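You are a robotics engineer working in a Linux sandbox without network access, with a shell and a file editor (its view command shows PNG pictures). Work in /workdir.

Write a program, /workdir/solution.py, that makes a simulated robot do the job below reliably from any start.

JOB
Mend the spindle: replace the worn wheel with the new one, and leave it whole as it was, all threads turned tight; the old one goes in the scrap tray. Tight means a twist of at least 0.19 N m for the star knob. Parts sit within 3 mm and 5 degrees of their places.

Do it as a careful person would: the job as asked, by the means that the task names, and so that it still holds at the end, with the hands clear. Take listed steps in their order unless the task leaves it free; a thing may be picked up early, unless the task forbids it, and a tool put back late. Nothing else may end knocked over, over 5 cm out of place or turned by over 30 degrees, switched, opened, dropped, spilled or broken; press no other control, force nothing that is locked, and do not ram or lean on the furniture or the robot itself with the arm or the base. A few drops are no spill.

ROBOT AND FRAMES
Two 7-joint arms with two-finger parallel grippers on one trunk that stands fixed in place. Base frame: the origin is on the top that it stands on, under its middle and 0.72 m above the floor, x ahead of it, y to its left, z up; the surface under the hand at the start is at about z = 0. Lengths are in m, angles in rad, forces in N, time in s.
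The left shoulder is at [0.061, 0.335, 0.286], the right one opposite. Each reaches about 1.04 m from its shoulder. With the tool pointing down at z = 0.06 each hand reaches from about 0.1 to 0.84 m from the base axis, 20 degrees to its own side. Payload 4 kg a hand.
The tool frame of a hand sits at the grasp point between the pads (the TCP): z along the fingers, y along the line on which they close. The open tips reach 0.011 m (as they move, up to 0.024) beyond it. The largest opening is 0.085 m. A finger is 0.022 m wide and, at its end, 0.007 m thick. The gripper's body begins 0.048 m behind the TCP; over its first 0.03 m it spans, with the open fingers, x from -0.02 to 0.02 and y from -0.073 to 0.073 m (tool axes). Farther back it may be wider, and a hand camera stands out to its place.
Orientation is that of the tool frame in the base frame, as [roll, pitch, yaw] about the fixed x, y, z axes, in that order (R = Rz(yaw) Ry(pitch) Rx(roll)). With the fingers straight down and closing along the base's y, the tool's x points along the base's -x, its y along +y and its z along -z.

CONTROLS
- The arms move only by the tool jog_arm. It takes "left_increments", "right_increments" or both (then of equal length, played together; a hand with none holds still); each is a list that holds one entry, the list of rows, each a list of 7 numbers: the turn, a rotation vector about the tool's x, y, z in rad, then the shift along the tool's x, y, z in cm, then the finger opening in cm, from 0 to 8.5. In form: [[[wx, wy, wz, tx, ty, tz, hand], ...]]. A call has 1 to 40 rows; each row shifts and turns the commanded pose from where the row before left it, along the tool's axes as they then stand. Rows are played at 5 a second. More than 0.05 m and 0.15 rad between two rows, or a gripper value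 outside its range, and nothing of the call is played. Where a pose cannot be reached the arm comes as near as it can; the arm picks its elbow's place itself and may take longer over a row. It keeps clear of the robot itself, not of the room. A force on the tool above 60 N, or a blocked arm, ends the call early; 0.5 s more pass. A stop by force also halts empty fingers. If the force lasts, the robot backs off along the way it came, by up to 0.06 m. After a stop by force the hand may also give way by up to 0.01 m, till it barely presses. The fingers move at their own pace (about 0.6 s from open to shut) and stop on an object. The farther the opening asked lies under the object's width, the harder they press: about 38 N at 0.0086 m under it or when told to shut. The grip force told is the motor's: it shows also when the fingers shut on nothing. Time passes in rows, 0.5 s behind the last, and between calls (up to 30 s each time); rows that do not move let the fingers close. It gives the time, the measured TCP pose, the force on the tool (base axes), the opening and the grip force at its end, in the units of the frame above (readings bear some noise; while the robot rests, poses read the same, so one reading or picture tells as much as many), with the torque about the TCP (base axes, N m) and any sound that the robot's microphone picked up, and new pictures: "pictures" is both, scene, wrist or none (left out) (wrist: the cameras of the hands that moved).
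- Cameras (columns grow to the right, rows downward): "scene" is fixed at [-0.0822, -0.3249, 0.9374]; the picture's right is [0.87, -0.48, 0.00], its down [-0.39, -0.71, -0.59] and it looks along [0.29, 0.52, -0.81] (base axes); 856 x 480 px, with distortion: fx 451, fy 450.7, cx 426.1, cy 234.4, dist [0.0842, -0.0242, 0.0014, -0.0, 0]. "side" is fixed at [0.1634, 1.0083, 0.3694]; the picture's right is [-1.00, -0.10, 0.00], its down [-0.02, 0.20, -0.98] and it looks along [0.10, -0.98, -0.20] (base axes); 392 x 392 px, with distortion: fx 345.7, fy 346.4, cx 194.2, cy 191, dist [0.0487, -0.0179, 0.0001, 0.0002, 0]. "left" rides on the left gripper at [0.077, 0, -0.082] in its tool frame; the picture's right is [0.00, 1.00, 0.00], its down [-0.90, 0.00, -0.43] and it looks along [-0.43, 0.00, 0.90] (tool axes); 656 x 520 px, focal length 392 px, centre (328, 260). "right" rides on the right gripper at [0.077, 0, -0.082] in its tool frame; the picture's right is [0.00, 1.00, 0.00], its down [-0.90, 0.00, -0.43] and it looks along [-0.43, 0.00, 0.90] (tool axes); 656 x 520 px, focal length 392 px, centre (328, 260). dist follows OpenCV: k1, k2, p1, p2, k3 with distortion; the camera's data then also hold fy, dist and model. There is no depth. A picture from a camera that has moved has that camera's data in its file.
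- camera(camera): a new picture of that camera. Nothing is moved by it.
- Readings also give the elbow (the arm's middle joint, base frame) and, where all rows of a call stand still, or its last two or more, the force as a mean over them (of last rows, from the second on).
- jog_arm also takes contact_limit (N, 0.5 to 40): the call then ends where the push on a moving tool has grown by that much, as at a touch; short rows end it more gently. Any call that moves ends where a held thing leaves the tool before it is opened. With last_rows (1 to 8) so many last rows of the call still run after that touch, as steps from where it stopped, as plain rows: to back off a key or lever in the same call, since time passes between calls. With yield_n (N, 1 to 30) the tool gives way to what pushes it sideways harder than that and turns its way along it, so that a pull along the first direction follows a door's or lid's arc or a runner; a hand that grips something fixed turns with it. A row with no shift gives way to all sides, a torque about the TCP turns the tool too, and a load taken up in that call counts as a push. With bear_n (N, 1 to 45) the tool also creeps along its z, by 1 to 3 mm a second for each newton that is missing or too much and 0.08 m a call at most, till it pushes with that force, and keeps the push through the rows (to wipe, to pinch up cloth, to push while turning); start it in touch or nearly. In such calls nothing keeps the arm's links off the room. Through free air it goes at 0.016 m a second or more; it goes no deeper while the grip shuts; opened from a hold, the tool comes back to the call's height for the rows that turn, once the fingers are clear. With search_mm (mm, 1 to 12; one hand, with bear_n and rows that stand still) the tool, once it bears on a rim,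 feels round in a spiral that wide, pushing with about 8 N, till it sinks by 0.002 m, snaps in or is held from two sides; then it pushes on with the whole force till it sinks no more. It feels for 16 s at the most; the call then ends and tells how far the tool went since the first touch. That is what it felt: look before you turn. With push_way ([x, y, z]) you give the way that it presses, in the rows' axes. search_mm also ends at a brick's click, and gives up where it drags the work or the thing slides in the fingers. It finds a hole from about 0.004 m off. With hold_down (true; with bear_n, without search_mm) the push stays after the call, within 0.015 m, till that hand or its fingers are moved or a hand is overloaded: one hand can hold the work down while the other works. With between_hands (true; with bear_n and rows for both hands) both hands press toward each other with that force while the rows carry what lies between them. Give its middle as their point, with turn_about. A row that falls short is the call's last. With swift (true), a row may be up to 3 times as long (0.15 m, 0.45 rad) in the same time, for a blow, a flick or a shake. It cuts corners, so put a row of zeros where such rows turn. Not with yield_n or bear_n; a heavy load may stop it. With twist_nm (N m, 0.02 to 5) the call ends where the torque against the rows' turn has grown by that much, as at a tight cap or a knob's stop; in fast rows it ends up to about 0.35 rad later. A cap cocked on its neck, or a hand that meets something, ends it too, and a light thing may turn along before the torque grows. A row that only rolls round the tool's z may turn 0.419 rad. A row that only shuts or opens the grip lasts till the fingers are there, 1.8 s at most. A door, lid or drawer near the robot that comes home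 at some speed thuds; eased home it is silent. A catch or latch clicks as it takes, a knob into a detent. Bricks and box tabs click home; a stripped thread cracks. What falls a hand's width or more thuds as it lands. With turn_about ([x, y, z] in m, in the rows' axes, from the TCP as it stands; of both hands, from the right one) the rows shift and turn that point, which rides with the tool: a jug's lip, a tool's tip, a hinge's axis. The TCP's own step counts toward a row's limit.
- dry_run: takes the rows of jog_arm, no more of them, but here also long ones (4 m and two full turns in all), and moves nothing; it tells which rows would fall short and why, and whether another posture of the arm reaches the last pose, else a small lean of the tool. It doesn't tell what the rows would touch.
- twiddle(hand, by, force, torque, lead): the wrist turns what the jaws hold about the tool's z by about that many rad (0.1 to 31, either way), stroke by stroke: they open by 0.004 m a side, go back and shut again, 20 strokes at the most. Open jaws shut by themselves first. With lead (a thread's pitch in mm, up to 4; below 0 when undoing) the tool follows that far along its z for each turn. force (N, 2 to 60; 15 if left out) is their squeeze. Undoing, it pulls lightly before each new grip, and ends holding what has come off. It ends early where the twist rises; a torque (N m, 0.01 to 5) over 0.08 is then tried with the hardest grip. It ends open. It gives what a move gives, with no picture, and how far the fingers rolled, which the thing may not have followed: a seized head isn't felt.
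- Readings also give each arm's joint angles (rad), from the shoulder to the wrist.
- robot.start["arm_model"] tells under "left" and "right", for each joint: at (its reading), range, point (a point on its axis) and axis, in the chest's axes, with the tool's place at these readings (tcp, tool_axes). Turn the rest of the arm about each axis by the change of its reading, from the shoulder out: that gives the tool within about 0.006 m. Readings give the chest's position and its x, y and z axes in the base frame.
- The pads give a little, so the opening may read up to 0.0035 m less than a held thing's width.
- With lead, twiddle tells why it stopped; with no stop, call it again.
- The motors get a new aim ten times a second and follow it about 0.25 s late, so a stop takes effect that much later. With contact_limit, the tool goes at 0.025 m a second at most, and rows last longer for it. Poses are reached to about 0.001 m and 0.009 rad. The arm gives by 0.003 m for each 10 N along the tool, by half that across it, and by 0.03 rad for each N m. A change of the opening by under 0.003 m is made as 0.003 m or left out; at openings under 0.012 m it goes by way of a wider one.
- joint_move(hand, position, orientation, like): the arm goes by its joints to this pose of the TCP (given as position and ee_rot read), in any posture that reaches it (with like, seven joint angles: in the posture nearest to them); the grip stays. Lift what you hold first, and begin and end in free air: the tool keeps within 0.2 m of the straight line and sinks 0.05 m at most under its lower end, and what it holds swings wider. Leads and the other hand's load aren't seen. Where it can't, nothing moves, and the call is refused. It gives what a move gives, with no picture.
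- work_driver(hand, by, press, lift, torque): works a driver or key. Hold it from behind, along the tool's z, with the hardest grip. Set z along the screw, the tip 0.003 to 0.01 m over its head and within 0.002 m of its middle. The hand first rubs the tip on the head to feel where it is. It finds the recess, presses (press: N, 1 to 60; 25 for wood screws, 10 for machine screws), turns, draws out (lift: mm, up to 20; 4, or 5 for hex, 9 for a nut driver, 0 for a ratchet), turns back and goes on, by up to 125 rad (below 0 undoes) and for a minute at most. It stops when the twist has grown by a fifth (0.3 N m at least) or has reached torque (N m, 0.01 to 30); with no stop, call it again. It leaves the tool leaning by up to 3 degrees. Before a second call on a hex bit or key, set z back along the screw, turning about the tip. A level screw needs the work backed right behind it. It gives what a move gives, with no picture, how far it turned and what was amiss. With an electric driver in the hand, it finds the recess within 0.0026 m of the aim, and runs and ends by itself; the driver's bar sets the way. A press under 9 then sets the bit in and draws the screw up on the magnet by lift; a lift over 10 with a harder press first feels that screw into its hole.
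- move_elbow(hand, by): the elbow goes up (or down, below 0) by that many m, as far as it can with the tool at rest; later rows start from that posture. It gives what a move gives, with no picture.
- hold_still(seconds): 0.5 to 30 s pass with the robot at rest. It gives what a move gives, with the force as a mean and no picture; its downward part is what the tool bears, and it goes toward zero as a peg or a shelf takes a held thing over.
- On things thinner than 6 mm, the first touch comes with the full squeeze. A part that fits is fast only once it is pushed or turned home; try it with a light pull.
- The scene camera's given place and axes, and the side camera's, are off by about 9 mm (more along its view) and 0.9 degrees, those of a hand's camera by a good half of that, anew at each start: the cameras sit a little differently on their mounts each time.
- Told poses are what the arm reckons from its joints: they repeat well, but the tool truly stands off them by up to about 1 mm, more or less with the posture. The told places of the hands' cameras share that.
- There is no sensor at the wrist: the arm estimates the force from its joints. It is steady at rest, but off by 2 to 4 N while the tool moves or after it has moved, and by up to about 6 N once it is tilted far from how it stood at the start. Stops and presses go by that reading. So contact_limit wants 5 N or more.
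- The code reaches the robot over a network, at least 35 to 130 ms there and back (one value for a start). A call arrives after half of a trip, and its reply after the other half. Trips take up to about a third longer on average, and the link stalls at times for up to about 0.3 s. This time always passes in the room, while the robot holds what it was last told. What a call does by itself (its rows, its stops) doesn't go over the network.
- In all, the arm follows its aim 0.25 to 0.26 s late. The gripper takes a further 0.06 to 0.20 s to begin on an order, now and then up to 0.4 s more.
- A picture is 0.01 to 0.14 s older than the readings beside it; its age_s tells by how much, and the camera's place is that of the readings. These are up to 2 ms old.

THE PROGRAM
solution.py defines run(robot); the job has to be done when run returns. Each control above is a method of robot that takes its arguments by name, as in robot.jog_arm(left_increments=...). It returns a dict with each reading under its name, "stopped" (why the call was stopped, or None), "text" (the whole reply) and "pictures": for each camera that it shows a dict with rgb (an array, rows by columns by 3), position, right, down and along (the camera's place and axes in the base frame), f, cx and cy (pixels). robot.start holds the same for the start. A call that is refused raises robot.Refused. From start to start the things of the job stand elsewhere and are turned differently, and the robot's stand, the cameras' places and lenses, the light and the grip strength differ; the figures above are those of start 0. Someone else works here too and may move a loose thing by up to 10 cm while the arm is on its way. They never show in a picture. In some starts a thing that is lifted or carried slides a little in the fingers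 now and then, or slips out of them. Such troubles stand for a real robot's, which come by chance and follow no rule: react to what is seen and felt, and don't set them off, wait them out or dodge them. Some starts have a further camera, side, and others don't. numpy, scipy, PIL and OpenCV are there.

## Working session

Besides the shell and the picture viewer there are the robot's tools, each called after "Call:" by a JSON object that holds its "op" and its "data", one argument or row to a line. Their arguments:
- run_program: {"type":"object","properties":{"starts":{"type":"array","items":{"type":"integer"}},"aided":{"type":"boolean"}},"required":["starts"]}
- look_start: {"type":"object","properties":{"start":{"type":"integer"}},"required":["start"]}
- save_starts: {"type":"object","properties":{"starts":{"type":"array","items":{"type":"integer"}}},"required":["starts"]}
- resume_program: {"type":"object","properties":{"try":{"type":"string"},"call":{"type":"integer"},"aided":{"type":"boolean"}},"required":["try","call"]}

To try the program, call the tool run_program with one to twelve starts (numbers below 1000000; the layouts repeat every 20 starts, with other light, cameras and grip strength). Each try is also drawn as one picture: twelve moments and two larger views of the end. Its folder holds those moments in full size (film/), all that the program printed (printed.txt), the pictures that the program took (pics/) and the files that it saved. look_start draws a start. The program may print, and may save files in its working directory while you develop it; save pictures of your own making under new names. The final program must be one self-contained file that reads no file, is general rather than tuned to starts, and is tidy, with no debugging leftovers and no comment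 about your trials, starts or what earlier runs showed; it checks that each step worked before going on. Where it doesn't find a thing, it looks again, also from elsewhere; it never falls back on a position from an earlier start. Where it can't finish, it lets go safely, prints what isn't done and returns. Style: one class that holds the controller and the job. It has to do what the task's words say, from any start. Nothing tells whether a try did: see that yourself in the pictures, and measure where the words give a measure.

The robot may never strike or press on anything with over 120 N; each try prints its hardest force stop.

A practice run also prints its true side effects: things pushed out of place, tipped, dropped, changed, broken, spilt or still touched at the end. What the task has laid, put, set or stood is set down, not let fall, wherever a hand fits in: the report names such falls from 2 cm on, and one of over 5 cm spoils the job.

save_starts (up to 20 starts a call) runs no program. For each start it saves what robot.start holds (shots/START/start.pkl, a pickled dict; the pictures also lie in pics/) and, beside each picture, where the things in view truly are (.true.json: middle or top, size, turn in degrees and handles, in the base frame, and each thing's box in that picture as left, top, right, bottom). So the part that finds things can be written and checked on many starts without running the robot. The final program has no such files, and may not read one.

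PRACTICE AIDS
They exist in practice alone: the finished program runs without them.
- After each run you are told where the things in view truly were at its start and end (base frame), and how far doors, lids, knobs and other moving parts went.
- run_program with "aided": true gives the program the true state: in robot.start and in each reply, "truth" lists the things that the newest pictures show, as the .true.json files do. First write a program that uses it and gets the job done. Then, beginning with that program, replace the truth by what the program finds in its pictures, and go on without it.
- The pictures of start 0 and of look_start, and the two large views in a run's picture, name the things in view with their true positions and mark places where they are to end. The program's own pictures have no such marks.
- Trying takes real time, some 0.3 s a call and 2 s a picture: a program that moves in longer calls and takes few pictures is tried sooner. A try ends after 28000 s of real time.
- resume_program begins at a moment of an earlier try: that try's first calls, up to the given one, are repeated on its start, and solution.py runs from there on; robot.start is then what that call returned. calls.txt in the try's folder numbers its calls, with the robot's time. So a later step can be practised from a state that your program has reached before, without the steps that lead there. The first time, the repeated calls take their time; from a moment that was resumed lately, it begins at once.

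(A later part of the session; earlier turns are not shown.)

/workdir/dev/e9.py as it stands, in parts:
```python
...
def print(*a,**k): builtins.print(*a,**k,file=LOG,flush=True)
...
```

```bash
cd /workdir; cat > slips.py <<'E'
import sys,re,numpy as np,ast
for d in sys.argv[1:]:
    print('##',d); prev=None
    for line in open(d+'/log.txt'):
        m=re.match(r"t=(\S+) p=\[(.*?)\] w=(\S+) wheel=(\(.*?\)) inhand=\[(.*?)\](.*)",line)
        if not m: continue
        t=float(m[1]);p=np.array(m[2].split(),float);w=float(m[3]);wh=ast.literal_eval(m[4]);ih=np.array(m[5].split(),float);rest=m[6].strip()
        held=0.05<w<0.056
        if 'changed by as much' in rest and 'sound' not in rest: rest=''
        ev=''
        if prev:
            if held and prev[0] and (np.abs(ih-prev[1]).max()>0.0015 or abs(wh[1]-prev[2][1])>1): ev='SLIDE'
            if not held and not prev[0] and (np.abs(np.array(wh[0])-prev[2][0]).max()>0.002): ev='MOVED'
            if prev[0] and w<0.05: ev='LOST'
        if ev or rest: print(ev,t,p,w,wh,ih,'| before',prev and prev[3],prev and prev[2],rest[:200])
        prev=(held,ih,wh,p)
E
python3 slips.py runs/011_*
```

```text
## runs/011_start12
## runs/011_start13
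## runs/011_start24
## runs/011_start25
## runs/011_start32
## runs/011_start33
 7.8 [ 0.2933 -0.1222  0.36  ] 0.0851 ([0.374, 0.029, 0.018], 0, -81.0) [-0.0066  0.1706  0.3423] | before [ 0.436  -0.3815  0.3602] ([0.374, 0.029, 0.018], 0, -81.0) ['right hand out of reach, approached as far as the arm can: row 7 (row 7: joint 6, 7 at its end (1 is at the shoulder); short by 0.016 m and 0.017 rad)']
 8.9 [ 0.2835 -0.1058  0.3234] 0.0851 ([0.374, 0.029, 0.018], 0, -81.0) [-0.0208  0.1597  0.3061] | before [ 0.2933 -0.1222  0.36  ] ([0.374, 0.029, 0.018], 0, -81.0) ['right hand out of reach, approached as far as the arm can: row 2 (row 2: joint 6, 7 at its end (1 is at the shoulder); short by 0.042 m and 0.035 rad)']
 9.7 [ 0.2876 -0.1012  0.316 ] 0.0851 ([0.374, 0.029, 0.018], 0, -81.0) [-0.0192  0.1538  0.2987] | before [ 0.2835 -0.1058  0.3234] ([0.374, 0.029, 0.018], 0, -81.0) ['right hand out of reach, approached as far as the arm can: row 1 (row 1: joint 6, 7 at its end (1 is at the shoulder); short by 0.029 m and 0.017 rad)']
 10.6 [ 0.2931 -0.0942  0.298 ] 0.0851 ([0.374, 0.029, 0.018], 0, -81.0) [-0.0162  0.1455  0.2805] | before [ 0.2876 -0.1012  0.316 ] ([0.374, 0.029, 0.018], 0, -81.0) ['right hand out of reach, approached as far as the arm can: row 1 (row 1: joint 6, 7 at its end (1 is at the shoulder); short by 0.02 m and 0.017 rad)']
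 11.9 [ 0.3012 -0.0836  0.2716] 0.0851 ([0.374, 0.029, 0.018], 0, -81.0) [-0.0126  0.1316  0.2546] | before [ 0.2931 -0.0942  0.298 ] ([0.374, 0.029, 0.018], 0, -81.0) ['right hand out of reach, approached as far as the arm can: row 3 (row 3: joint 6, 7 at its end (1 is at the shoulder); short by 0.015 m and 0.017 rad)']
 14.3 [ 0.305  -0.0805  0.2621] 0.0403 ([0.374, 0.029, 0.018], 0, -81.0) [-0.0097  0.1257  0.2459] | before [ 0.3012 -0.0836  0.2716] ([0.374, 0.029, 0.018], 0, -81.0) ['right hand out of reach, approached as far as the arm can: row 1 (row 1: joint 6, 7 at its end (1 is at the shoulder); short by 0.009 m and 0.0 rad)']
 15.1 [ 0.3057 -0.0795  0.2601] 0.0403 ([0.374, 0.029, 0.018], 0, -81.0) [-0.0095  0.1245  0.2438] | before [ 0.305  -0.0805  0.2621] ([0.374, 0.029, 0.018], 0, -81.0) ['right hand out of reach, approached as far as the arm can: row 1 (row 1: joint 6, 7 at its end (1 is at the shoulder); short by 0.025 m and 0.017 rad)']
 15.9 [ 0.3058 -0.0778  0.2556] 0.0403 ([0.374, 0.029, 0.018], 0, -81.0) [-0.0102  0.123   0.2393] | before [ 0.3057 -0.0795  0.2601] ([0.374, 0.029, 0.018], 0, -81.0) ['right hand out of reach, approached as far as the arm can: row 1 (row 1: joint 6, 7 at its end (1 is at the shoulder); short by 0.022 m and 0.017 rad)']
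 16.7 [ 0.2994 -0.0758  0.2453] 0.0403 ([0.374, 0.029, 0.018], 0, -81.0) [-0.0157  0.1241  0.2293] | before [ 0.3058 -0.0778  0.2556] ([0.374, 0.029, 0.018], 0, -81.0) ['right hand out of reach, approached as far as the arm can: row 1 (row 1: joint 6, 7 at its end (1 is at the shoulder); short by 0.013 m and 0.017 rad)']
 19.2 [ 0.301  -0.0743  0.2436] 0.0403 ([0.374, 0.029, 0.018], 0, -81.0) [-0.015   0.1225  0.2273] | before [ 0.2996 -0.0756  0.2456] ([0.374, 0.029, 0.018], 0, -81.0) ['right hand out of reach, approached as far as the arm can: row 1 (row 1: joint 6, 7 at its end (1 is at the shoulder); short by 0.023 m and 0.017 rad)']
 22.2 [ 0.3029 -0.073   0.2413] 0.0851 ([0.374, 0.029, 0.018], 0, -81.0) [-0.0144  0.1187  0.2259] | before [ 0.3011 -0.0743  0.2435] ([0.374, 0.029, 0.018], 0, -81.0) ['right hand out of reach, approached as far as the arm can: row 1 (row 1: joint 6, 7 at its end (1 is at the shoulder); short by 0.035 m and 0.035 rad)']
 23.1 [ 0.3065 -0.071   0.2325] 0.0851 ([0.374, 0.029, 0.018], 0, -81.0) [-0.0123  0.1162  0.2166] | before [ 0.3029 -0.073   0.2413] ([0.374, 0.029, 0.018], 0, -81.0) ['right hand out of reach, approached as far as the arm can: row 1 (row 1: joint 6, 7 at its end (1 is at the shoulder); short by 0.031 m and 0.017 rad)']
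 24.0 [ 0.309  -0.0686  0.2247] 0.0851 ([0.374, 0.029, 0.018], 0, -81.0) [-0.0112  0.113   0.2088] | before [ 0.3065 -0.071   0.2325] ([0.374, 0.029, 0.018], 0, -81.0) ['right hand out of reach, approached as far as the arm can: row 1 (row 1: joint 6, 7 at its end (1 is at the shoulder); short by 0.007 m and 0.0 rad)']
 26.4 [ 0.3113 -0.0661  0.2167] 0.0396 ([0.374, 0.029, 0.018], 0, -81.0) [-0.011   0.1079  0.2018] | before [ 0.309  -0.0688  0.2247] ([0.374, 0.029, 0.018], 0, -81.0) ['right hand out of reach, approached as far as the arm can: row 1 (row 1: joint 6, 7 at its end (1 is at the shoulder); short by 0.01 m and 0.017 rad)']
 27.2 [ 0.3124 -0.0655  0.2156] 0.0396 ([0.374, 0.029, 0.018], 0, -81.0) [-0.0103  0.1068  0.2006] | before [ 0.3113 -0.0661  0.2167] ([0.374, 0.029, 0.018], 0, -81.0) ['right hand out of reach, approached as far as the arm can: row 1 (row 1: joint 6, 7 at its end (1 is at the shoulder); short by 0.024 m and 0.017 rad)']
 27.9 [ 0.3127 -0.0651  0.2138] 0.0396 ([0.374, 0.029, 0.018], 0, -81.0) [-0.0102  0.1064  0.1988] | before [ 0.3124 -0.0655  0.2156] ([0.374, 0.029, 0.018], 0, -81.0) ['right hand out of reach, approached as far as the arm can: row 1 (row 1: joint 6, 7 at its end (1 is at the shoulder); short by 0.027 m and 0.035 rad)']
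 28.8 [ 0.309  -0.0645  0.2115] 0.0396 ([0.374, 0.029, 0.018], 0, -81.0) [-0.0135  0.1073  0.1968] | before [ 0.3127 -0.0651  0.2138] ([0.374, 0.029, 0.018], 0, -81.0) ['right hand out of reach, approached as far as the arm can: row 1 (row 1: joint 6, 7 at its end (1 is at the shoulder); short by 0.02 m and 0.035 rad)']
 31.3 [ 0.3101 -0.0641  0.2105] 0.0396 ([0.374, 0.029, 0.018], 0, -81.0) [-0.0127  0.1068  0.1955] | before [ 0.3092 -0.0646  0.2115] ([0.374, 0.029, 0.018], 0, -81.0) ['right hand out of reach, approached as far as the arm can: row 1 (row 1: joint 6, 7 at its end (1 is at the shoulder); short by 0.024 m and 0.017 rad)']
 34.1 [ 0.3106 -0.0633  0.2093] 0.0851 ([0.374, 0.029, 0.018], 0, -81.0) [-0.0127  0.1059  0.1943] | before [ 0.31   -0.0641  0.2105] ([0.374, 0.029, 0.018], 0, -81.0) ['right hand out of reach, approached as far as the arm can: row 1 (row 1: joint 6, 7 at its end (1 is at the shoulder); short by 0.04 m and 0.035 rad)']
 35.1 [ 0.3125 -0.0619  0.2062] 0.0851 ([0.374, 0.029, 0.018], 0, -81.0) [-0.0117  0.1039  0.1911] | before [ 0.3106 -0.0633  0.2093] ([0.374, 0.029, 0.018], 0, -81.0) ['right hand out of reach, approached as far as the arm can: row 1 (row 1: joint 6, 7 at its end (1 is at the shoulder); short by 0.039 m and 0.035 rad)']
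 36.0 [ 0.3148 -0.0616  0.199 ] 0.0851 ([0.374, 0.029, 0.018], 0, -81.0) [-0.0092  0.1013  0.1848] | before [ 0.3125 -0.0619  0.2062] ([0.374, 0.029, 0.018], 0, -81.0) ['right hand out of reach, approached as far as the arm can: row 1 (row 1: joint 6, 7 at its end (1 is at the shoulder); short by 0.008 m and 0.017 rad)']
 38.4 [ 0.3162 -0.0599  0.1949] 0.0403 ([0.374, 0.029, 0.018], 0, -81.0) [-0.0093  0.0991  0.1807] | before [ 0.3146 -0.0613  0.1992] ([0.374, 0.029, 0.018], 0, -81.0) ['right hand out of reach, approached as far as the arm can: row 1 (row 1: joint 6, 7 at its end (1 is at the shoulder); short by 0.015 m and 0.017 rad)']
 39.2 [ 0.3171 -0.0597  0.1939] 0.0403 ([0.374, 0.029, 0.018], 0, -81.0) [-0.0083  0.0989  0.1795] | before [ 0.3162 -0.0599  0.1949] ([0.374, 0.029, 0.018], 0, -81.0) ['right hand out of reach, approached as far as the arm can: row 1 (row 1: joint 6, 7 at its end (1 is at the shoulder); short by 0.027 m and 0.035 rad)']
 40.0 [ 0.3172 -0.0595  0.193 ] 0.0403 ([0.374, 0.029, 0.018], 0, -81.0) [-0.0083  0.0983  0.1787] | before [ 0.3171 -0.0597  0.1939] ([0.374, 0.029, 0.018], 0, -81.0) ['right hand out of reach, approached as far as the arm can: row 1 (row 1: joint 6, 7 at its end (1 is at the shoulder); short by 0.022 m and 0.035 rad)']
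 40.8 [ 0.3142 -0.059   0.192 ] 0.0403 ([0.374, 0.029, 0.018], 0, -81.0) [-0.0124  0.0988  0.178 ] | before [ 0.3172 -0.0595  0.193 ] ([0.374, 0.029, 0.018], 0, -81.0) ['right hand out of reach, approached as far as the arm can: row 1 (row 1: joint 6, 7 at its end (1 is at the shoulder); short by 0.026 m and 0.035 rad)']
 43.3 [ 0.3152 -0.0585  0.1907] 0.0403 ([0.374, 0.029, 0.018], 0, -81.0) [-0.0117  0.0979  0.1767] | before [ 0.3143 -0.0591  0.192 ] ([0.374, 0.029, 0.018], 0, -81.0) ['right hand out of reach, approached as far as the arm can: row 1 (row 1: joint 6, 7 at its end (1 is at the shoulder); short by 0.026 m and 0.035 rad)']
 46.4 [ 0.3159 -0.0578  0.1909] 0.0848 ([0.374, 0.029, 0.018], 0, -81.0) [-0.0115  0.097   0.1768] | before [ 0.3152 -0.0584  0.1907] ([0.374, 0.029, 0.018], 0, -81.0) ['right hand out of reach, approached as far as the arm can: row 1 (row 1: joint 6, 7 at its end (1 is at the shoulder); short by 0.036 m and 0.035 rad)']
 47.3 [ 0.3173 -0.0569  0.1871] 0.0848 ([0.374, 0.029, 0.018], 0, -81.0) [-0.0106  0.096   0.1728] | before [ 0.3159 -0.0578  0.1909] ([0.374, 0.029, 0.018], 0, -81.0) ['right hand out of reach, approached as far as the arm can: row 1 (row 1: joint 6, 7 at its end (1 is at the shoulder); short by 0.035 m and 0.035 rad)']
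 48.2 [ 0.3188 -0.0555  0.1814] 0.0848 ([0.374, 0.029, 0.018], 0, -81.0) [-0.0109  0.0939  0.1672] | before [ 0.3173 -0.0569  0.1871] ([0.374, 0.029, 0.018], 0, -81.0) ['right hand out of reach, approached as far as the arm can: row 1 (row 1: joint 6, 7 at its end (1 is at the shoulder); short by 0.008 m and 0.017 rad)']
 50.4 [ 0.3208 -0.0544  0.1781] 0.0396 ([0.374, 0.029, 0.018], 0, -81.0) [-0.0095  0.0923  0.1637] | before [ 0.319  -0.0554  0.1814] ([0.374, 0.029, 0.018], 0, -81.0) ['right hand out of reach, approached as far as the arm can: row 1 (row 1: joint 6, 7 at its end (1 is at the shoulder); short by 0.017 m and 0.017 rad)']
 51.2 [ 0.3216 -0.0546  0.1782] 0.0396 ([0.374, 0.029, 0.018], 0, -81.0) [-0.0078  0.0908  0.1646] | before [ 0.3208 -0.0544  0.1781] ([0.374, 0.029, 0.018], 0, -81.0) ['right hand out of reach, approached as far as the arm can: row 1 (row 1: joint 6, 7 at its end (1 is at the shoulder); short by 0.024 m and 0.035 rad)']
 52.0 [ 0.3214 -0.0544  0.177 ] 0.0396 ([0.374, 0.029, 0.018], 0, -81.0) [-0.0081  0.0908  0.1634] | before [ 0.3216 -0.0546  0.1782] ([0.374, 0.029, 0.018], 0, -81.0) ['right hand out of reach, approached as far as the arm can: row 1 (row 1: joint 6, 7 at its end (1 is at the shoulder); short by 0.029 m and 0.07 rad)']
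 52.8 [ 0.318  -0.0541  0.1759] 0.0396 ([0.374, 0.029, 0.018], 0, -81.0) [-0.0112  0.0921  0.1624] | before [ 0.3214 -0.0544  0.177 ] ([0.374, 0.029, 0.018], 0, -81.0) ['right hand out of reach, approached as far as the arm can: row 1 (row 1: joint 6, 7 at its end (1 is at the shoulder); short by 0.025 m and 0.035 rad)']
 55.4 [ 0.3187 -0.0535  0.1758] 0.0396 ([0.374, 0.029, 0.018], 0, -81.0) [-0.0114  0.0911  0.1623] | before [ 0.3181 -0.0541  0.1759] ([0.374, 0.029, 0.018], 0, -81.0) ['right hand out of reach, approached as far as the arm can: row 1 (row 1: joint 6, 7 at its end (1 is at the shoulder); short by 0.024 m and 0.035 rad)']
 58.6 [ 0.3199 -0.0533  0.1758] 0.0851 ([0.374, 0.029, 0.018], 0, -81.0) [-0.0114  0.0899  0.1625] | before [ 0.319  -0.0538  0.1757] ([0.374, 0.029, 0.018], 0, -81.0) ['right hand out of reach, approached as far as the arm can: row 1 (row 1: joint 6, 7 at its end (1 is at the shoulder); short by 0.033 m and 0.052 rad)']
## runs/011_start4
## runs/011_start5
 8.2 [ 0.2439 -0.0303  0.2603] 0.0852 ([0.276, 0.12, 0.018], 0, -37.0) [0.0577 0.1407 0.2433] | before [ 0.2419 -0.0303  0.3597] ([0.276, 0.12, 0.018], 0, -37.0) ['right hand out of reach, approached as far as the arm can: row 3 (row 3: joint 1 at its end (1 is at the shoulder); short by 0.035 m and 0.017 rad)']
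 9.1 [ 0.2447 -0.0295  0.2596] 0.0852 ([0.276, 0.12, 0.018], 0, -37.0) [0.0584 0.1395 0.2425] | before [ 0.2439 -0.0303  0.2603] ([0.276, 0.12, 0.018], 0, -37.0) ['right hand out of reach, approached as far as the arm can: row 1 (row 1: joint 1 at its end (1 is at the shoulder); short by 0.035 m and 0.0 rad)']
 10.1 [ 0.2451 -0.0284  0.2594] 0.0852 ([0.276, 0.12, 0.018], 0, -37.0) [0.0576 0.1357 0.2439] | before [ 0.2447 -0.0295  0.2596] ([0.276, 0.12, 0.018], 0, -37.0) ['right hand out of reach, approached as far as the arm can: row 1 (row 1: joint 1 at its end (1 is at the shoulder); short by 0.038 m and 0.0 rad)']
 10.9 [ 0.2467 -0.0276  0.2577] 0.0852 ([0.276, 0.12, 0.018], 0, -37.0) [0.058  0.1344 0.2422] | before [ 0.2451 -0.0284  0.2594] ([0.276, 0.12, 0.018], 0, -37.0) ['right hand out of reach, approached as far as the arm can: row 1 (row 1: joint 1 at its end (1 is at the shoulder); short by 0.013 m and 0.0 rad)']
 13.0 [ 0.2473 -0.0268  0.2577] 0.0403 ([0.276, 0.12, 0.018], 0, -37.0) [0.0585 0.1329 0.2424] | before [ 0.2466 -0.0276  0.2578] ([0.276, 0.12, 0.018], 0, -37.0) ['right hand out of reach, approached as far as the arm can: row 1 (row 1: joint 1 at its end (1 is at the shoulder); short by 0.018 m and 0.0 rad)']
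 13.7 [ 0.2483 -0.0251  0.2578] 0.0403 ([0.276, 0.12, 0.018], 0, -37.0) [0.0585 0.1287 0.2436] | before [ 0.2473 -0.0268  0.2577] ([0.276, 0.12, 0.018], 0, -37.0) ['right hand out of reach, approached as far as the arm can: row 1 (row 1: joint 1 at its end (1 is at the shoulder); short by 0.028 m and 0.0 rad)']
 14.5 [ 0.2491 -0.0236  0.2565] 0.0403 ([0.276, 0.12, 0.018], 0, -37.0) [0.0589 0.1249 0.2432] | before [ 0.2483 -0.0251  0.2578] ([0.276, 0.12, 0.018], 0, -37.0) ['right hand out of reach, approached as far as the arm can: row 1 (row 1: joint 1 at its end (1 is at the shoulder); short by 0.023 m and 0.017 rad)']
 15.2 [ 0.2499 -0.0237  0.253 ] 0.0403 ([0.276, 0.12, 0.018], 0, -37.0) [0.0596 0.1246 0.2397] | before [ 0.2491 -0.0236  0.2565] ([0.276, 0.12, 0.018], 0, -37.0) ['right hand out of reach, approached as far as the arm can: row 1 (row 1: joint 1 at its end (1 is at the shoulder); short by 0.021 m and 0.017 rad)']
 17.6 [ 0.2506 -0.0224  0.2533] 0.0403 ([0.276, 0.12, 0.018], 0, -37.0) [0.0578 0.1211 0.2414] | before [ 0.2499 -0.0237  0.2531] ([0.276, 0.12, 0.018], 0, -37.0) ['right hand out of reach, approached as far as the arm can: row 1 (row 1: joint 1 at its end (1 is at the shoulder); short by 0.028 m and 0.017 rad)']
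 20.6 [ 0.2522 -0.0211  0.2532] 0.0847 ([0.276, 0.12, 0.018], 0, -37.0) [0.0588 0.1194 0.241 ] | before [ 0.2508 -0.022   0.2535] ([0.276, 0.12, 0.018], 0, -37.0) ['right hand out of reach, approached as far as the arm can: row 1 (row 1: joint 1 at its end (1 is at the shoulder); short by 0.042 m and 0.017 rad)']
 21.4 [ 0.2532 -0.0196  0.2523] 0.0847 ([0.276, 0.12, 0.018], 0, -37.0) [0.0598 0.1153 0.2409] | before [ 0.2522 -0.0211  0.2532] ([0.276, 0.12, 0.018], 0, -37.0) ['right hand out of reach, approached as far as the arm can: row 1 (row 1: joint 1 at its end (1 is at the shoulder); short by 0.044 m and 0.017 rad)']
 22.2 [ 0.2532 -0.0195  0.2525] 0.0847 ([0.276, 0.12, 0.018], 0, -37.0) [0.0596 0.1146 0.2414] | before [ 0.2532 -0.0196  0.2523] ([0.276, 0.12, 0.018], 0, -37.0) ['right hand out of reach, approached as far as the arm can: row 1 (row 1: joint 1 at its end (1 is at the shoulder); short by 0.014 m and 0.0 rad)']
 24.4 [ 0.2544 -0.0178  0.2522] 0.0401 ([0.276, 0.12, 0.018], 0, -37.0) [0.0594 0.1104 0.2421] | before [ 0.2532 -0.0195  0.2524] ([0.276, 0.12, 0.018], 0, -37.0) ['right hand out of reach, approached as far as the arm can: row 1 (row 1: joint 1 at its end (1 is at the shoulder); short by 0.019 m and 0.017 rad)']
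 25.1 [ 0.2552 -0.0164  0.2518] 0.0401 ([0.276, 0.12, 0.018], 0, -37.0) [0.0592 0.1088 0.2416] | before [ 0.2544 -0.0178  0.2522] ([0.276, 0.12, 0.018], 0, -37.0) ['right hand out of reach, approached as far as the arm can: row 1 (row 1: joint 1 at its end (1 is at the shoulder); short by 0.027 m and 0.017 rad)']
 25.9 [ 0.2559 -0.0157  0.2514] 0.0401 ([0.276, 0.12, 0.018], 0, -37.0) [0.0594 0.1083 0.2409] | before [ 0.2552 -0.0164  0.2518] ([0.276, 0.12, 0.018], 0, -37.0) ['right hand out of reach, approached as far as the arm can: row 1 (row 1: joint 1 at its end (1 is at the shoulder); short by 0.027 m and 0.017 rad)']
 26.6 [ 0.2556 -0.0188  0.2406] 0.0401 ([0.276, 0.12, 0.018], 0, -37.0) [0.0594 0.1101 0.2315] | before [ 0.2559 -0.0157  0.2514] ([0.276, 0.12, 0.018], 0, -37.0) ['right hand out of reach, approached as far as the arm can: row 1 (row 1: joint 1 at its end (1 is at the shoulder); short by 0.013 m and 0.017 rad)']
 29.0 [ 0.2561 -0.0183  0.2398] 0.0401 ([0.276, 0.12, 0.018], 0, -37.0) [0.0598 0.1093 0.2306] | before [ 0.2557 -0.019   0.2408] ([0.276, 0.12, 0.018], 0, -37.0) ['right hand out of reach, approached as far as the arm can: row 1 (row 1: joint 1 at its end (1 is at the shoulder); short by 0.026 m and 0.017 rad)']
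 31.8 [ 0.256  -0.0183  0.2397] 0.0852 ([0.276, 0.12, 0.018], 0, -37.0) [0.0597 0.1094 0.2305] | before [ 0.256  -0.0183  0.2397] ([0.276, 0.12, 0.018], 0, -37.0) ['right hand out of reach, approached as far as the arm can: row 1 (row 1: joint 1 at its end (1 is at the shoulder); short by 0.04 m and 0.017 rad)']
 32.6 [ 0.2565 -0.0171  0.2398] 0.0852 ([0.276, 0.12, 0.018], 0, -37.0) [0.0594 0.1081 0.2306] | before [ 0.256  -0.0183  0.2397] ([0.276, 0.12, 0.018], 0, -37.0) ['right hand out of reach, approached as far as the arm can: row 1 (row 1: joint 1 at its end (1 is at the shoulder); short by 0.041 m and 0.017 rad)']
 33.5 [ 0.2576 -0.016   0.2398] 0.0852 ([0.276, 0.12, 0.018], 0, -37.0) [0.0608 0.1039 0.2314] | before [ 0.2565 -0.0171  0.2398] ([0.276, 0.12, 0.018], 0, -37.0) ['right hand out of reach, approached as far as the arm can: row 1 (row 1: joint 1 at its end (1 is at the shoulder); short by 0.013 m and 0.017 rad)']
 36.0 [ 0.2582 -0.0154  0.2387] 0.0396 ([0.276, 0.12, 0.018], 0, -37.0) [0.0602 0.1028 0.2306] | before [ 0.2576 -0.016   0.2398] ([0.276, 0.12, 0.018], 0, -37.0) ['right hand out of reach, approached as far as the arm can: row 1 (row 1: joint 1 at its end (1 is at the shoulder); short by 0.018 m and 0.0 rad)']
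 36.8 [ 0.2597 -0.0142  0.2385] 0.0396 ([0.276, 0.12, 0.018], 0, -37.0) [0.0613 0.0993 0.2308] | before [ 0.2582 -0.0154  0.2387] ([0.276, 0.12, 0.018], 0, -37.0) ['right hand out of reach, approached as far as the arm can: row 1 (row 1: joint 1 at its end (1 is at the shoulder); short by 0.025 m and 0.017 rad)']
 37.5 [ 0.26   -0.0131  0.2365] 0.0396 ([0.276, 0.12, 0.018], 0, -37.0) [0.0603 0.0982 0.229 ] | before [ 0.2597 -0.0142  0.2385] ([0.276, 0.12, 0.018], 0, -37.0) ['right hand out of reach, approached as far as the arm can: row 1 (row 1: joint 1 at its end (1 is at the shoulder); short by 0.023 m and 0.017 rad)']
 38.2 [ 0.2597 -0.0142  0.2354] 0.0396 ([0.276, 0.12, 0.018], 0, -37.0) [0.0595 0.0994 0.2283] | before [ 0.26   -0.0131  0.2365] ([0.276, 0.12, 0.018], 0, -37.0) ['right hand out of reach, approached as far as the arm can: row 1 (row 1: joint 1 at its end (1 is at the shoulder); short by 0.025 m and 0.035 rad)']
 40.8 [ 0.2612 -0.0124  0.2341] 0.0396 ([0.276, 0.12, 0.018], 0, -37.0) [0.0593 0.0976 0.2267] | before [ 0.2598 -0.014   0.2352] ([0.276, 0.12, 0.018], 0, -37.0) ['right hand out of reach, approached as far as the arm can: row 1 (row 1: joint 1 at its end (1 is at the shoulder); short by 0.024 m and 0.017 rad)']
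 43.5 [ 0.2614 -0.0119  0.2345] 0.0852 ([0.276, 0.12, 0.018], 0, -37.0) [0.0588 0.0949 0.2281] | before [ 0.261  -0.0126  0.2345] ([0.276, 0.12, 0.018], 0, -37.0) ['right hand out of reach, approached as far as the arm can: row 1 (row 1: joint 1 at its end (1 is at the shoulder); short by 0.037 m and 0.035 rad)']
 44.4 [ 0.2628 -0.0103  0.2343] 0.0852 ([0.276, 0.12, 0.018], 0, -37.0) [0.0601 0.0923 0.2276] | before [ 0.2614 -0.0119  0.2345] ([0.276, 0.12, 0.018], 0, -37.0) ['right hand out of reach, approached as far as the arm can: row 1 (row 1: joint 1 at its end (1 is at the shoulder); short by 0.04 m and 0.017 rad)']
 45.2 [ 0.2627 -0.0102  0.2336] 0.0852 ([0.276, 0.12, 0.018], 0, -37.0) [0.06   0.0923 0.2269] | before [ 0.2628 -0.0103  0.2343] ([0.276, 0.12, 0.018], 0, -37.0) ['right hand out of reach, approached as far as the arm can: row 1 (row 1: joint 1 at its end (1 is at the shoulder); short by 0.014 m and 0.0 rad)']
 47.5 [ 0.2643 -0.0088  0.2334] 0.0403 ([0.276, 0.12, 0.018], 0, -37.0) [0.0602 0.0882 0.2274] | before [ 0.2633 -0.0105  0.2334] ([0.276, 0.12, 0.018], 0, -37.0) ['right hand out of reach, approached as far as the arm can: row 1 (row 1: joint 1 at its end (1 is at the shoulder); short by 0.019 m and 0.017 rad)']
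 48.2 [ 0.2655 -0.0071  0.2332] 0.0403 ([0.276, 0.12, 0.018], 0, -37.0) [0.0602 0.0862 0.227 ] | before [ 0.2643 -0.0088  0.2334] ([0.276, 0.12, 0.018], 0, -37.0) ['right hand out of reach, approached as far as the arm can: row 1 (row 1: joint 1 at its end (1 is at the shoulder); short by 0.028 m and 0.035 rad)']
 49.0 [ 0.2655 -0.0072  0.2332] 0.0403 ([0.276, 0.12, 0.018], 0, -37.0) [0.0603 0.0862 0.227 ] | before [ 0.2655 -0.0071  0.2332] ([0.276, 0.12, 0.018], 0, -37.0) ['right hand out of reach, approached as far as the arm can: row 1 (row 1: joint 1 at its end (1 is at the shoulder); short by 0.022 m and 0.035 rad)']
 49.8 [ 0.265  -0.0081  0.2314] 0.0403 ([0.276, 0.12, 0.018], 0, -37.0) [0.0604 0.0874 0.2253] | before [ 0.2655 -0.0072  0.2332] ([0.276, 0.12, 0.018], 0, -37.0) ['right hand out of reach, approached as far as the arm can: row 1 (row 1: joint 1 at its end (1 is at the shoulder); short by 0.024 m and 0.035 rad)']
 52.1 [ 0.2656 -0.0073  0.2307] 0.0403 ([0.276, 0.12, 0.018], 0, -37.0) [0.0605 0.0845 0.2253] | before [ 0.265  -0.008   0.2315] ([0.276, 0.12, 0.018], 0, -37.0) ['right hand out of reach, approached as far as the arm can: row 1 (row 1: joint 1 at its end (1 is at the shoulder); short by 0.028 m and 0.017 rad)']
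 55.1 [ 0.2658 -0.0073  0.2307] 0.0852 ([0.276, 0.12, 0.018], 0, -37.0) [0.0587 0.0843 0.2258] | before [ 0.2658 -0.0073  0.2307] ([0.276, 0.12, 0.018], 0, -37.0) ['right hand out of reach, approached as far as the arm can: row 1 (row 1: joint 1 at its end (1 is at the shoulder); short by 0.036 m and 0.035 rad)']
```

```bash
cd /workdir && ls && ls dev runs && cat dev/lib0.py && cat view.py && cat lst.py
```

```text
dev
lst.py
m_scene0.png
m_scene1.png
m_scene2.png
m_side.png
mont.py
pics
runs
shots
slips.py
solution.py
start0
v.png
v2.png
view.py
dev:
e1.py
e2.py
e3.py
e4.py
e5.py
e6.py
e7.py
e8.py
e9.py
lib0.py

runs:
002_start0
003_start0
004_start0
005_start0
006_start0
007_start0
008_start0
009_start0
010_start1
010_start18
010_start19
010_start2
011_start12
011_start13
011_start24
011_start25
011_start32
011_start33
011_start4
011_start5
import numpy as np, pickle, cv2
from scipy.spatial.transform import Rotation as Rot
np.set_printoptions(precision=4,suppress=True,linewidth=160)
def down(yaw=0.0,tilt=0.0):
    # tool z down; camera side (tool +x) toward base -x turned by yaw; tilt>0 leans fingers toward camera's opposite
    R0=np.array([[-1,0,0],[0,1,0],[0,0,-1.0]])
    return Rot.from_euler('z',yaw).as_matrix()@R0@Rot.from_euler('y',tilt).as_matrix()
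class B:
    def __init__(s,robot):
        s.r=robot; s.last=robot.start; s.n=0
        s.grip={h:min(8.5,robot.start[h+'_grip_width']*100) for h in('left','right')}
    def pose(s,h):
        return np.array(s.last[h+'_position'],float),Rot.from_euler('xyz',s.last[h+'_ee_rot']).as_matrix()
    def rows(s,h,p,R,g=None,step=0.045,rstep=0.14,frm=None):
        p0,R0=frm or s.pose(h)
        g=s.grip[h] if g is None else g
        rv=Rot.from_matrix(R0.T@R).as_rotvec()
        n=max(1,int(np.ceil(max(np.linalg.norm(p-p0)/step,np.linalg.norm(rv)/rstep))))
        out=[];Rk=R0
        for k in range(n):
            out.append([*(rv/n),*(Rk.T@(np.array(p)-p0)/n*100),g]); Rk=Rk@Rot.from_rotvec(rv/n).as_matrix()
        return [[float(x) for x in r] for r in out]
    def jog(s,h,rows,**k):
        k.setdefault('pictures','none')
        s.last=s.r.jog_arm(**{h+'_increments':[rows]},**k); s.grip[h]=rows[-1][6]
        s.show(h); return s.last
    def show(s,h):
        l=s.last
        print(f"t={l['time_s']:.1f} {h} p={l[h+'_position']} rot={l[h+'_ee_rot']} F={l[h+'_contact_force']} T={l[h+'_torque']} w={l[h+'_grip_width']} gf={l[h+'_grasp_force']} stop={l['stopped']}")
        extra=[x for x in l['text'].split('\n') if not x.startswith(('left_','right_','time_s','chest','stopped')) and 'joints allow' not in x]
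        if extra: print('   TEXT:',extra)
    def go(s,h,p,R,g=None,step=0.045,**k):
        return s.jog(h,s.rows(h,np.array(p,float),R,g,step),**k)
    def snap(s,c,name):
        r=s.r.camera(camera=c); pic=r['pictures'][c]
        pickle.dump({'pic':pic,'truth':r.get('truth'),'read':{k:v for k,v in s.last.items() if k not in('pictures',)}},open(name+'.pkl','wb'))
        return r
    def truth(s,name,r=None):
        for t in (r or s.r.start)['truth']:
            if t['name']==name and 'centre' in t: return np.array(t['centre'])
    def tw(s,h,**k):
        s.last=s.r.twiddle(hand=h,**k); print('twiddle',k); s.show(h)
        s.grip[h]=min(8.5,s.last[h+'_grip_width']*100)
        print('   keys',[x for x in s.last if not x.startswith(('left_','right_','chest'))])
        return s.last
    def tr(s,*names,cam='scene'):
        r=s.r.camera(camera=cam)
        for t in r['truth']:
            if t['name'] in names and 'centre' in t: print('   TRUTH',t['name'],t['centre'],'yaw',t['yaw'],'tilt',t['tilt'],t['foot_top_z'])
    def hand(s,h,g,n=1,**k):
        return s.jog(h,[[0,0,0,0,0,0,g]]*n,**k)
import cv2,numpy as np,sys
# usage: view.py cols scale file[:x0,y0,x1,y1] ...
cols=int(sys.argv[1]); sc=float(sys.argv[2]); ims=[]
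for a in sys.argv[3:]:
    f,_,c=a.partition(':'); im=cv2.imread(f)
    if c:
        x0,y0,x1,y1=map(int,c.split(',')); im=im[y0:y1,x0:x1]
    im=cv2.resize(im,None,fx=sc,fy=sc,interpolation=cv2.INTER_CUBIC if sc>1 else cv2.INTER_AREA)
    im=(255*(im/255.)**0.65).astype(np.uint8)
    cv2.putText(im,f.split('/')[-1][:-4],(3,14),0,0.45,(0,255,255),1)
    ims.append(im)
H=max(i.shape[0] for i in ims);W=max(i.shape[1] for i in ims)
ims=[cv2.copyMakeBorder(i,0,H-i.shape[0],0,W-i.shape[1],cv2.BORDER_CONSTANT) for i in ims]
while len(ims)%cols: ims.append(np.zeros_like(ims[0]))
cv2.imwrite('v.png',np.vstack([np.hstack(ims[k:k+cols]) for k in range(0,len(ims),cols)]))
import pickle,json,sys,os
import numpy as np
for i in sorted(int(x) for x in os.listdir('shots')):
    s=pickle.load(open(f'shots/{i}/start.pkl','rb'))
    t=json.load(open(f'shots/{i}/pics/000_scene.true.json'))['things']
    print('==',i,list(s['pictures']),'L',s['left_position'],'R',s['right_position'],'chest',s['chest position'], 'scene',s['pictures']['scene']['position'], s['pictures']['scene']['rgb'].shape, s['pictures']['right']['rgb'].shape)
    for x in t:
        if 'centre' in x: print('   ',x['name'],x['centre'],x['size'],x['yaw'],x['foot_top_z'],'box' in x)
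```

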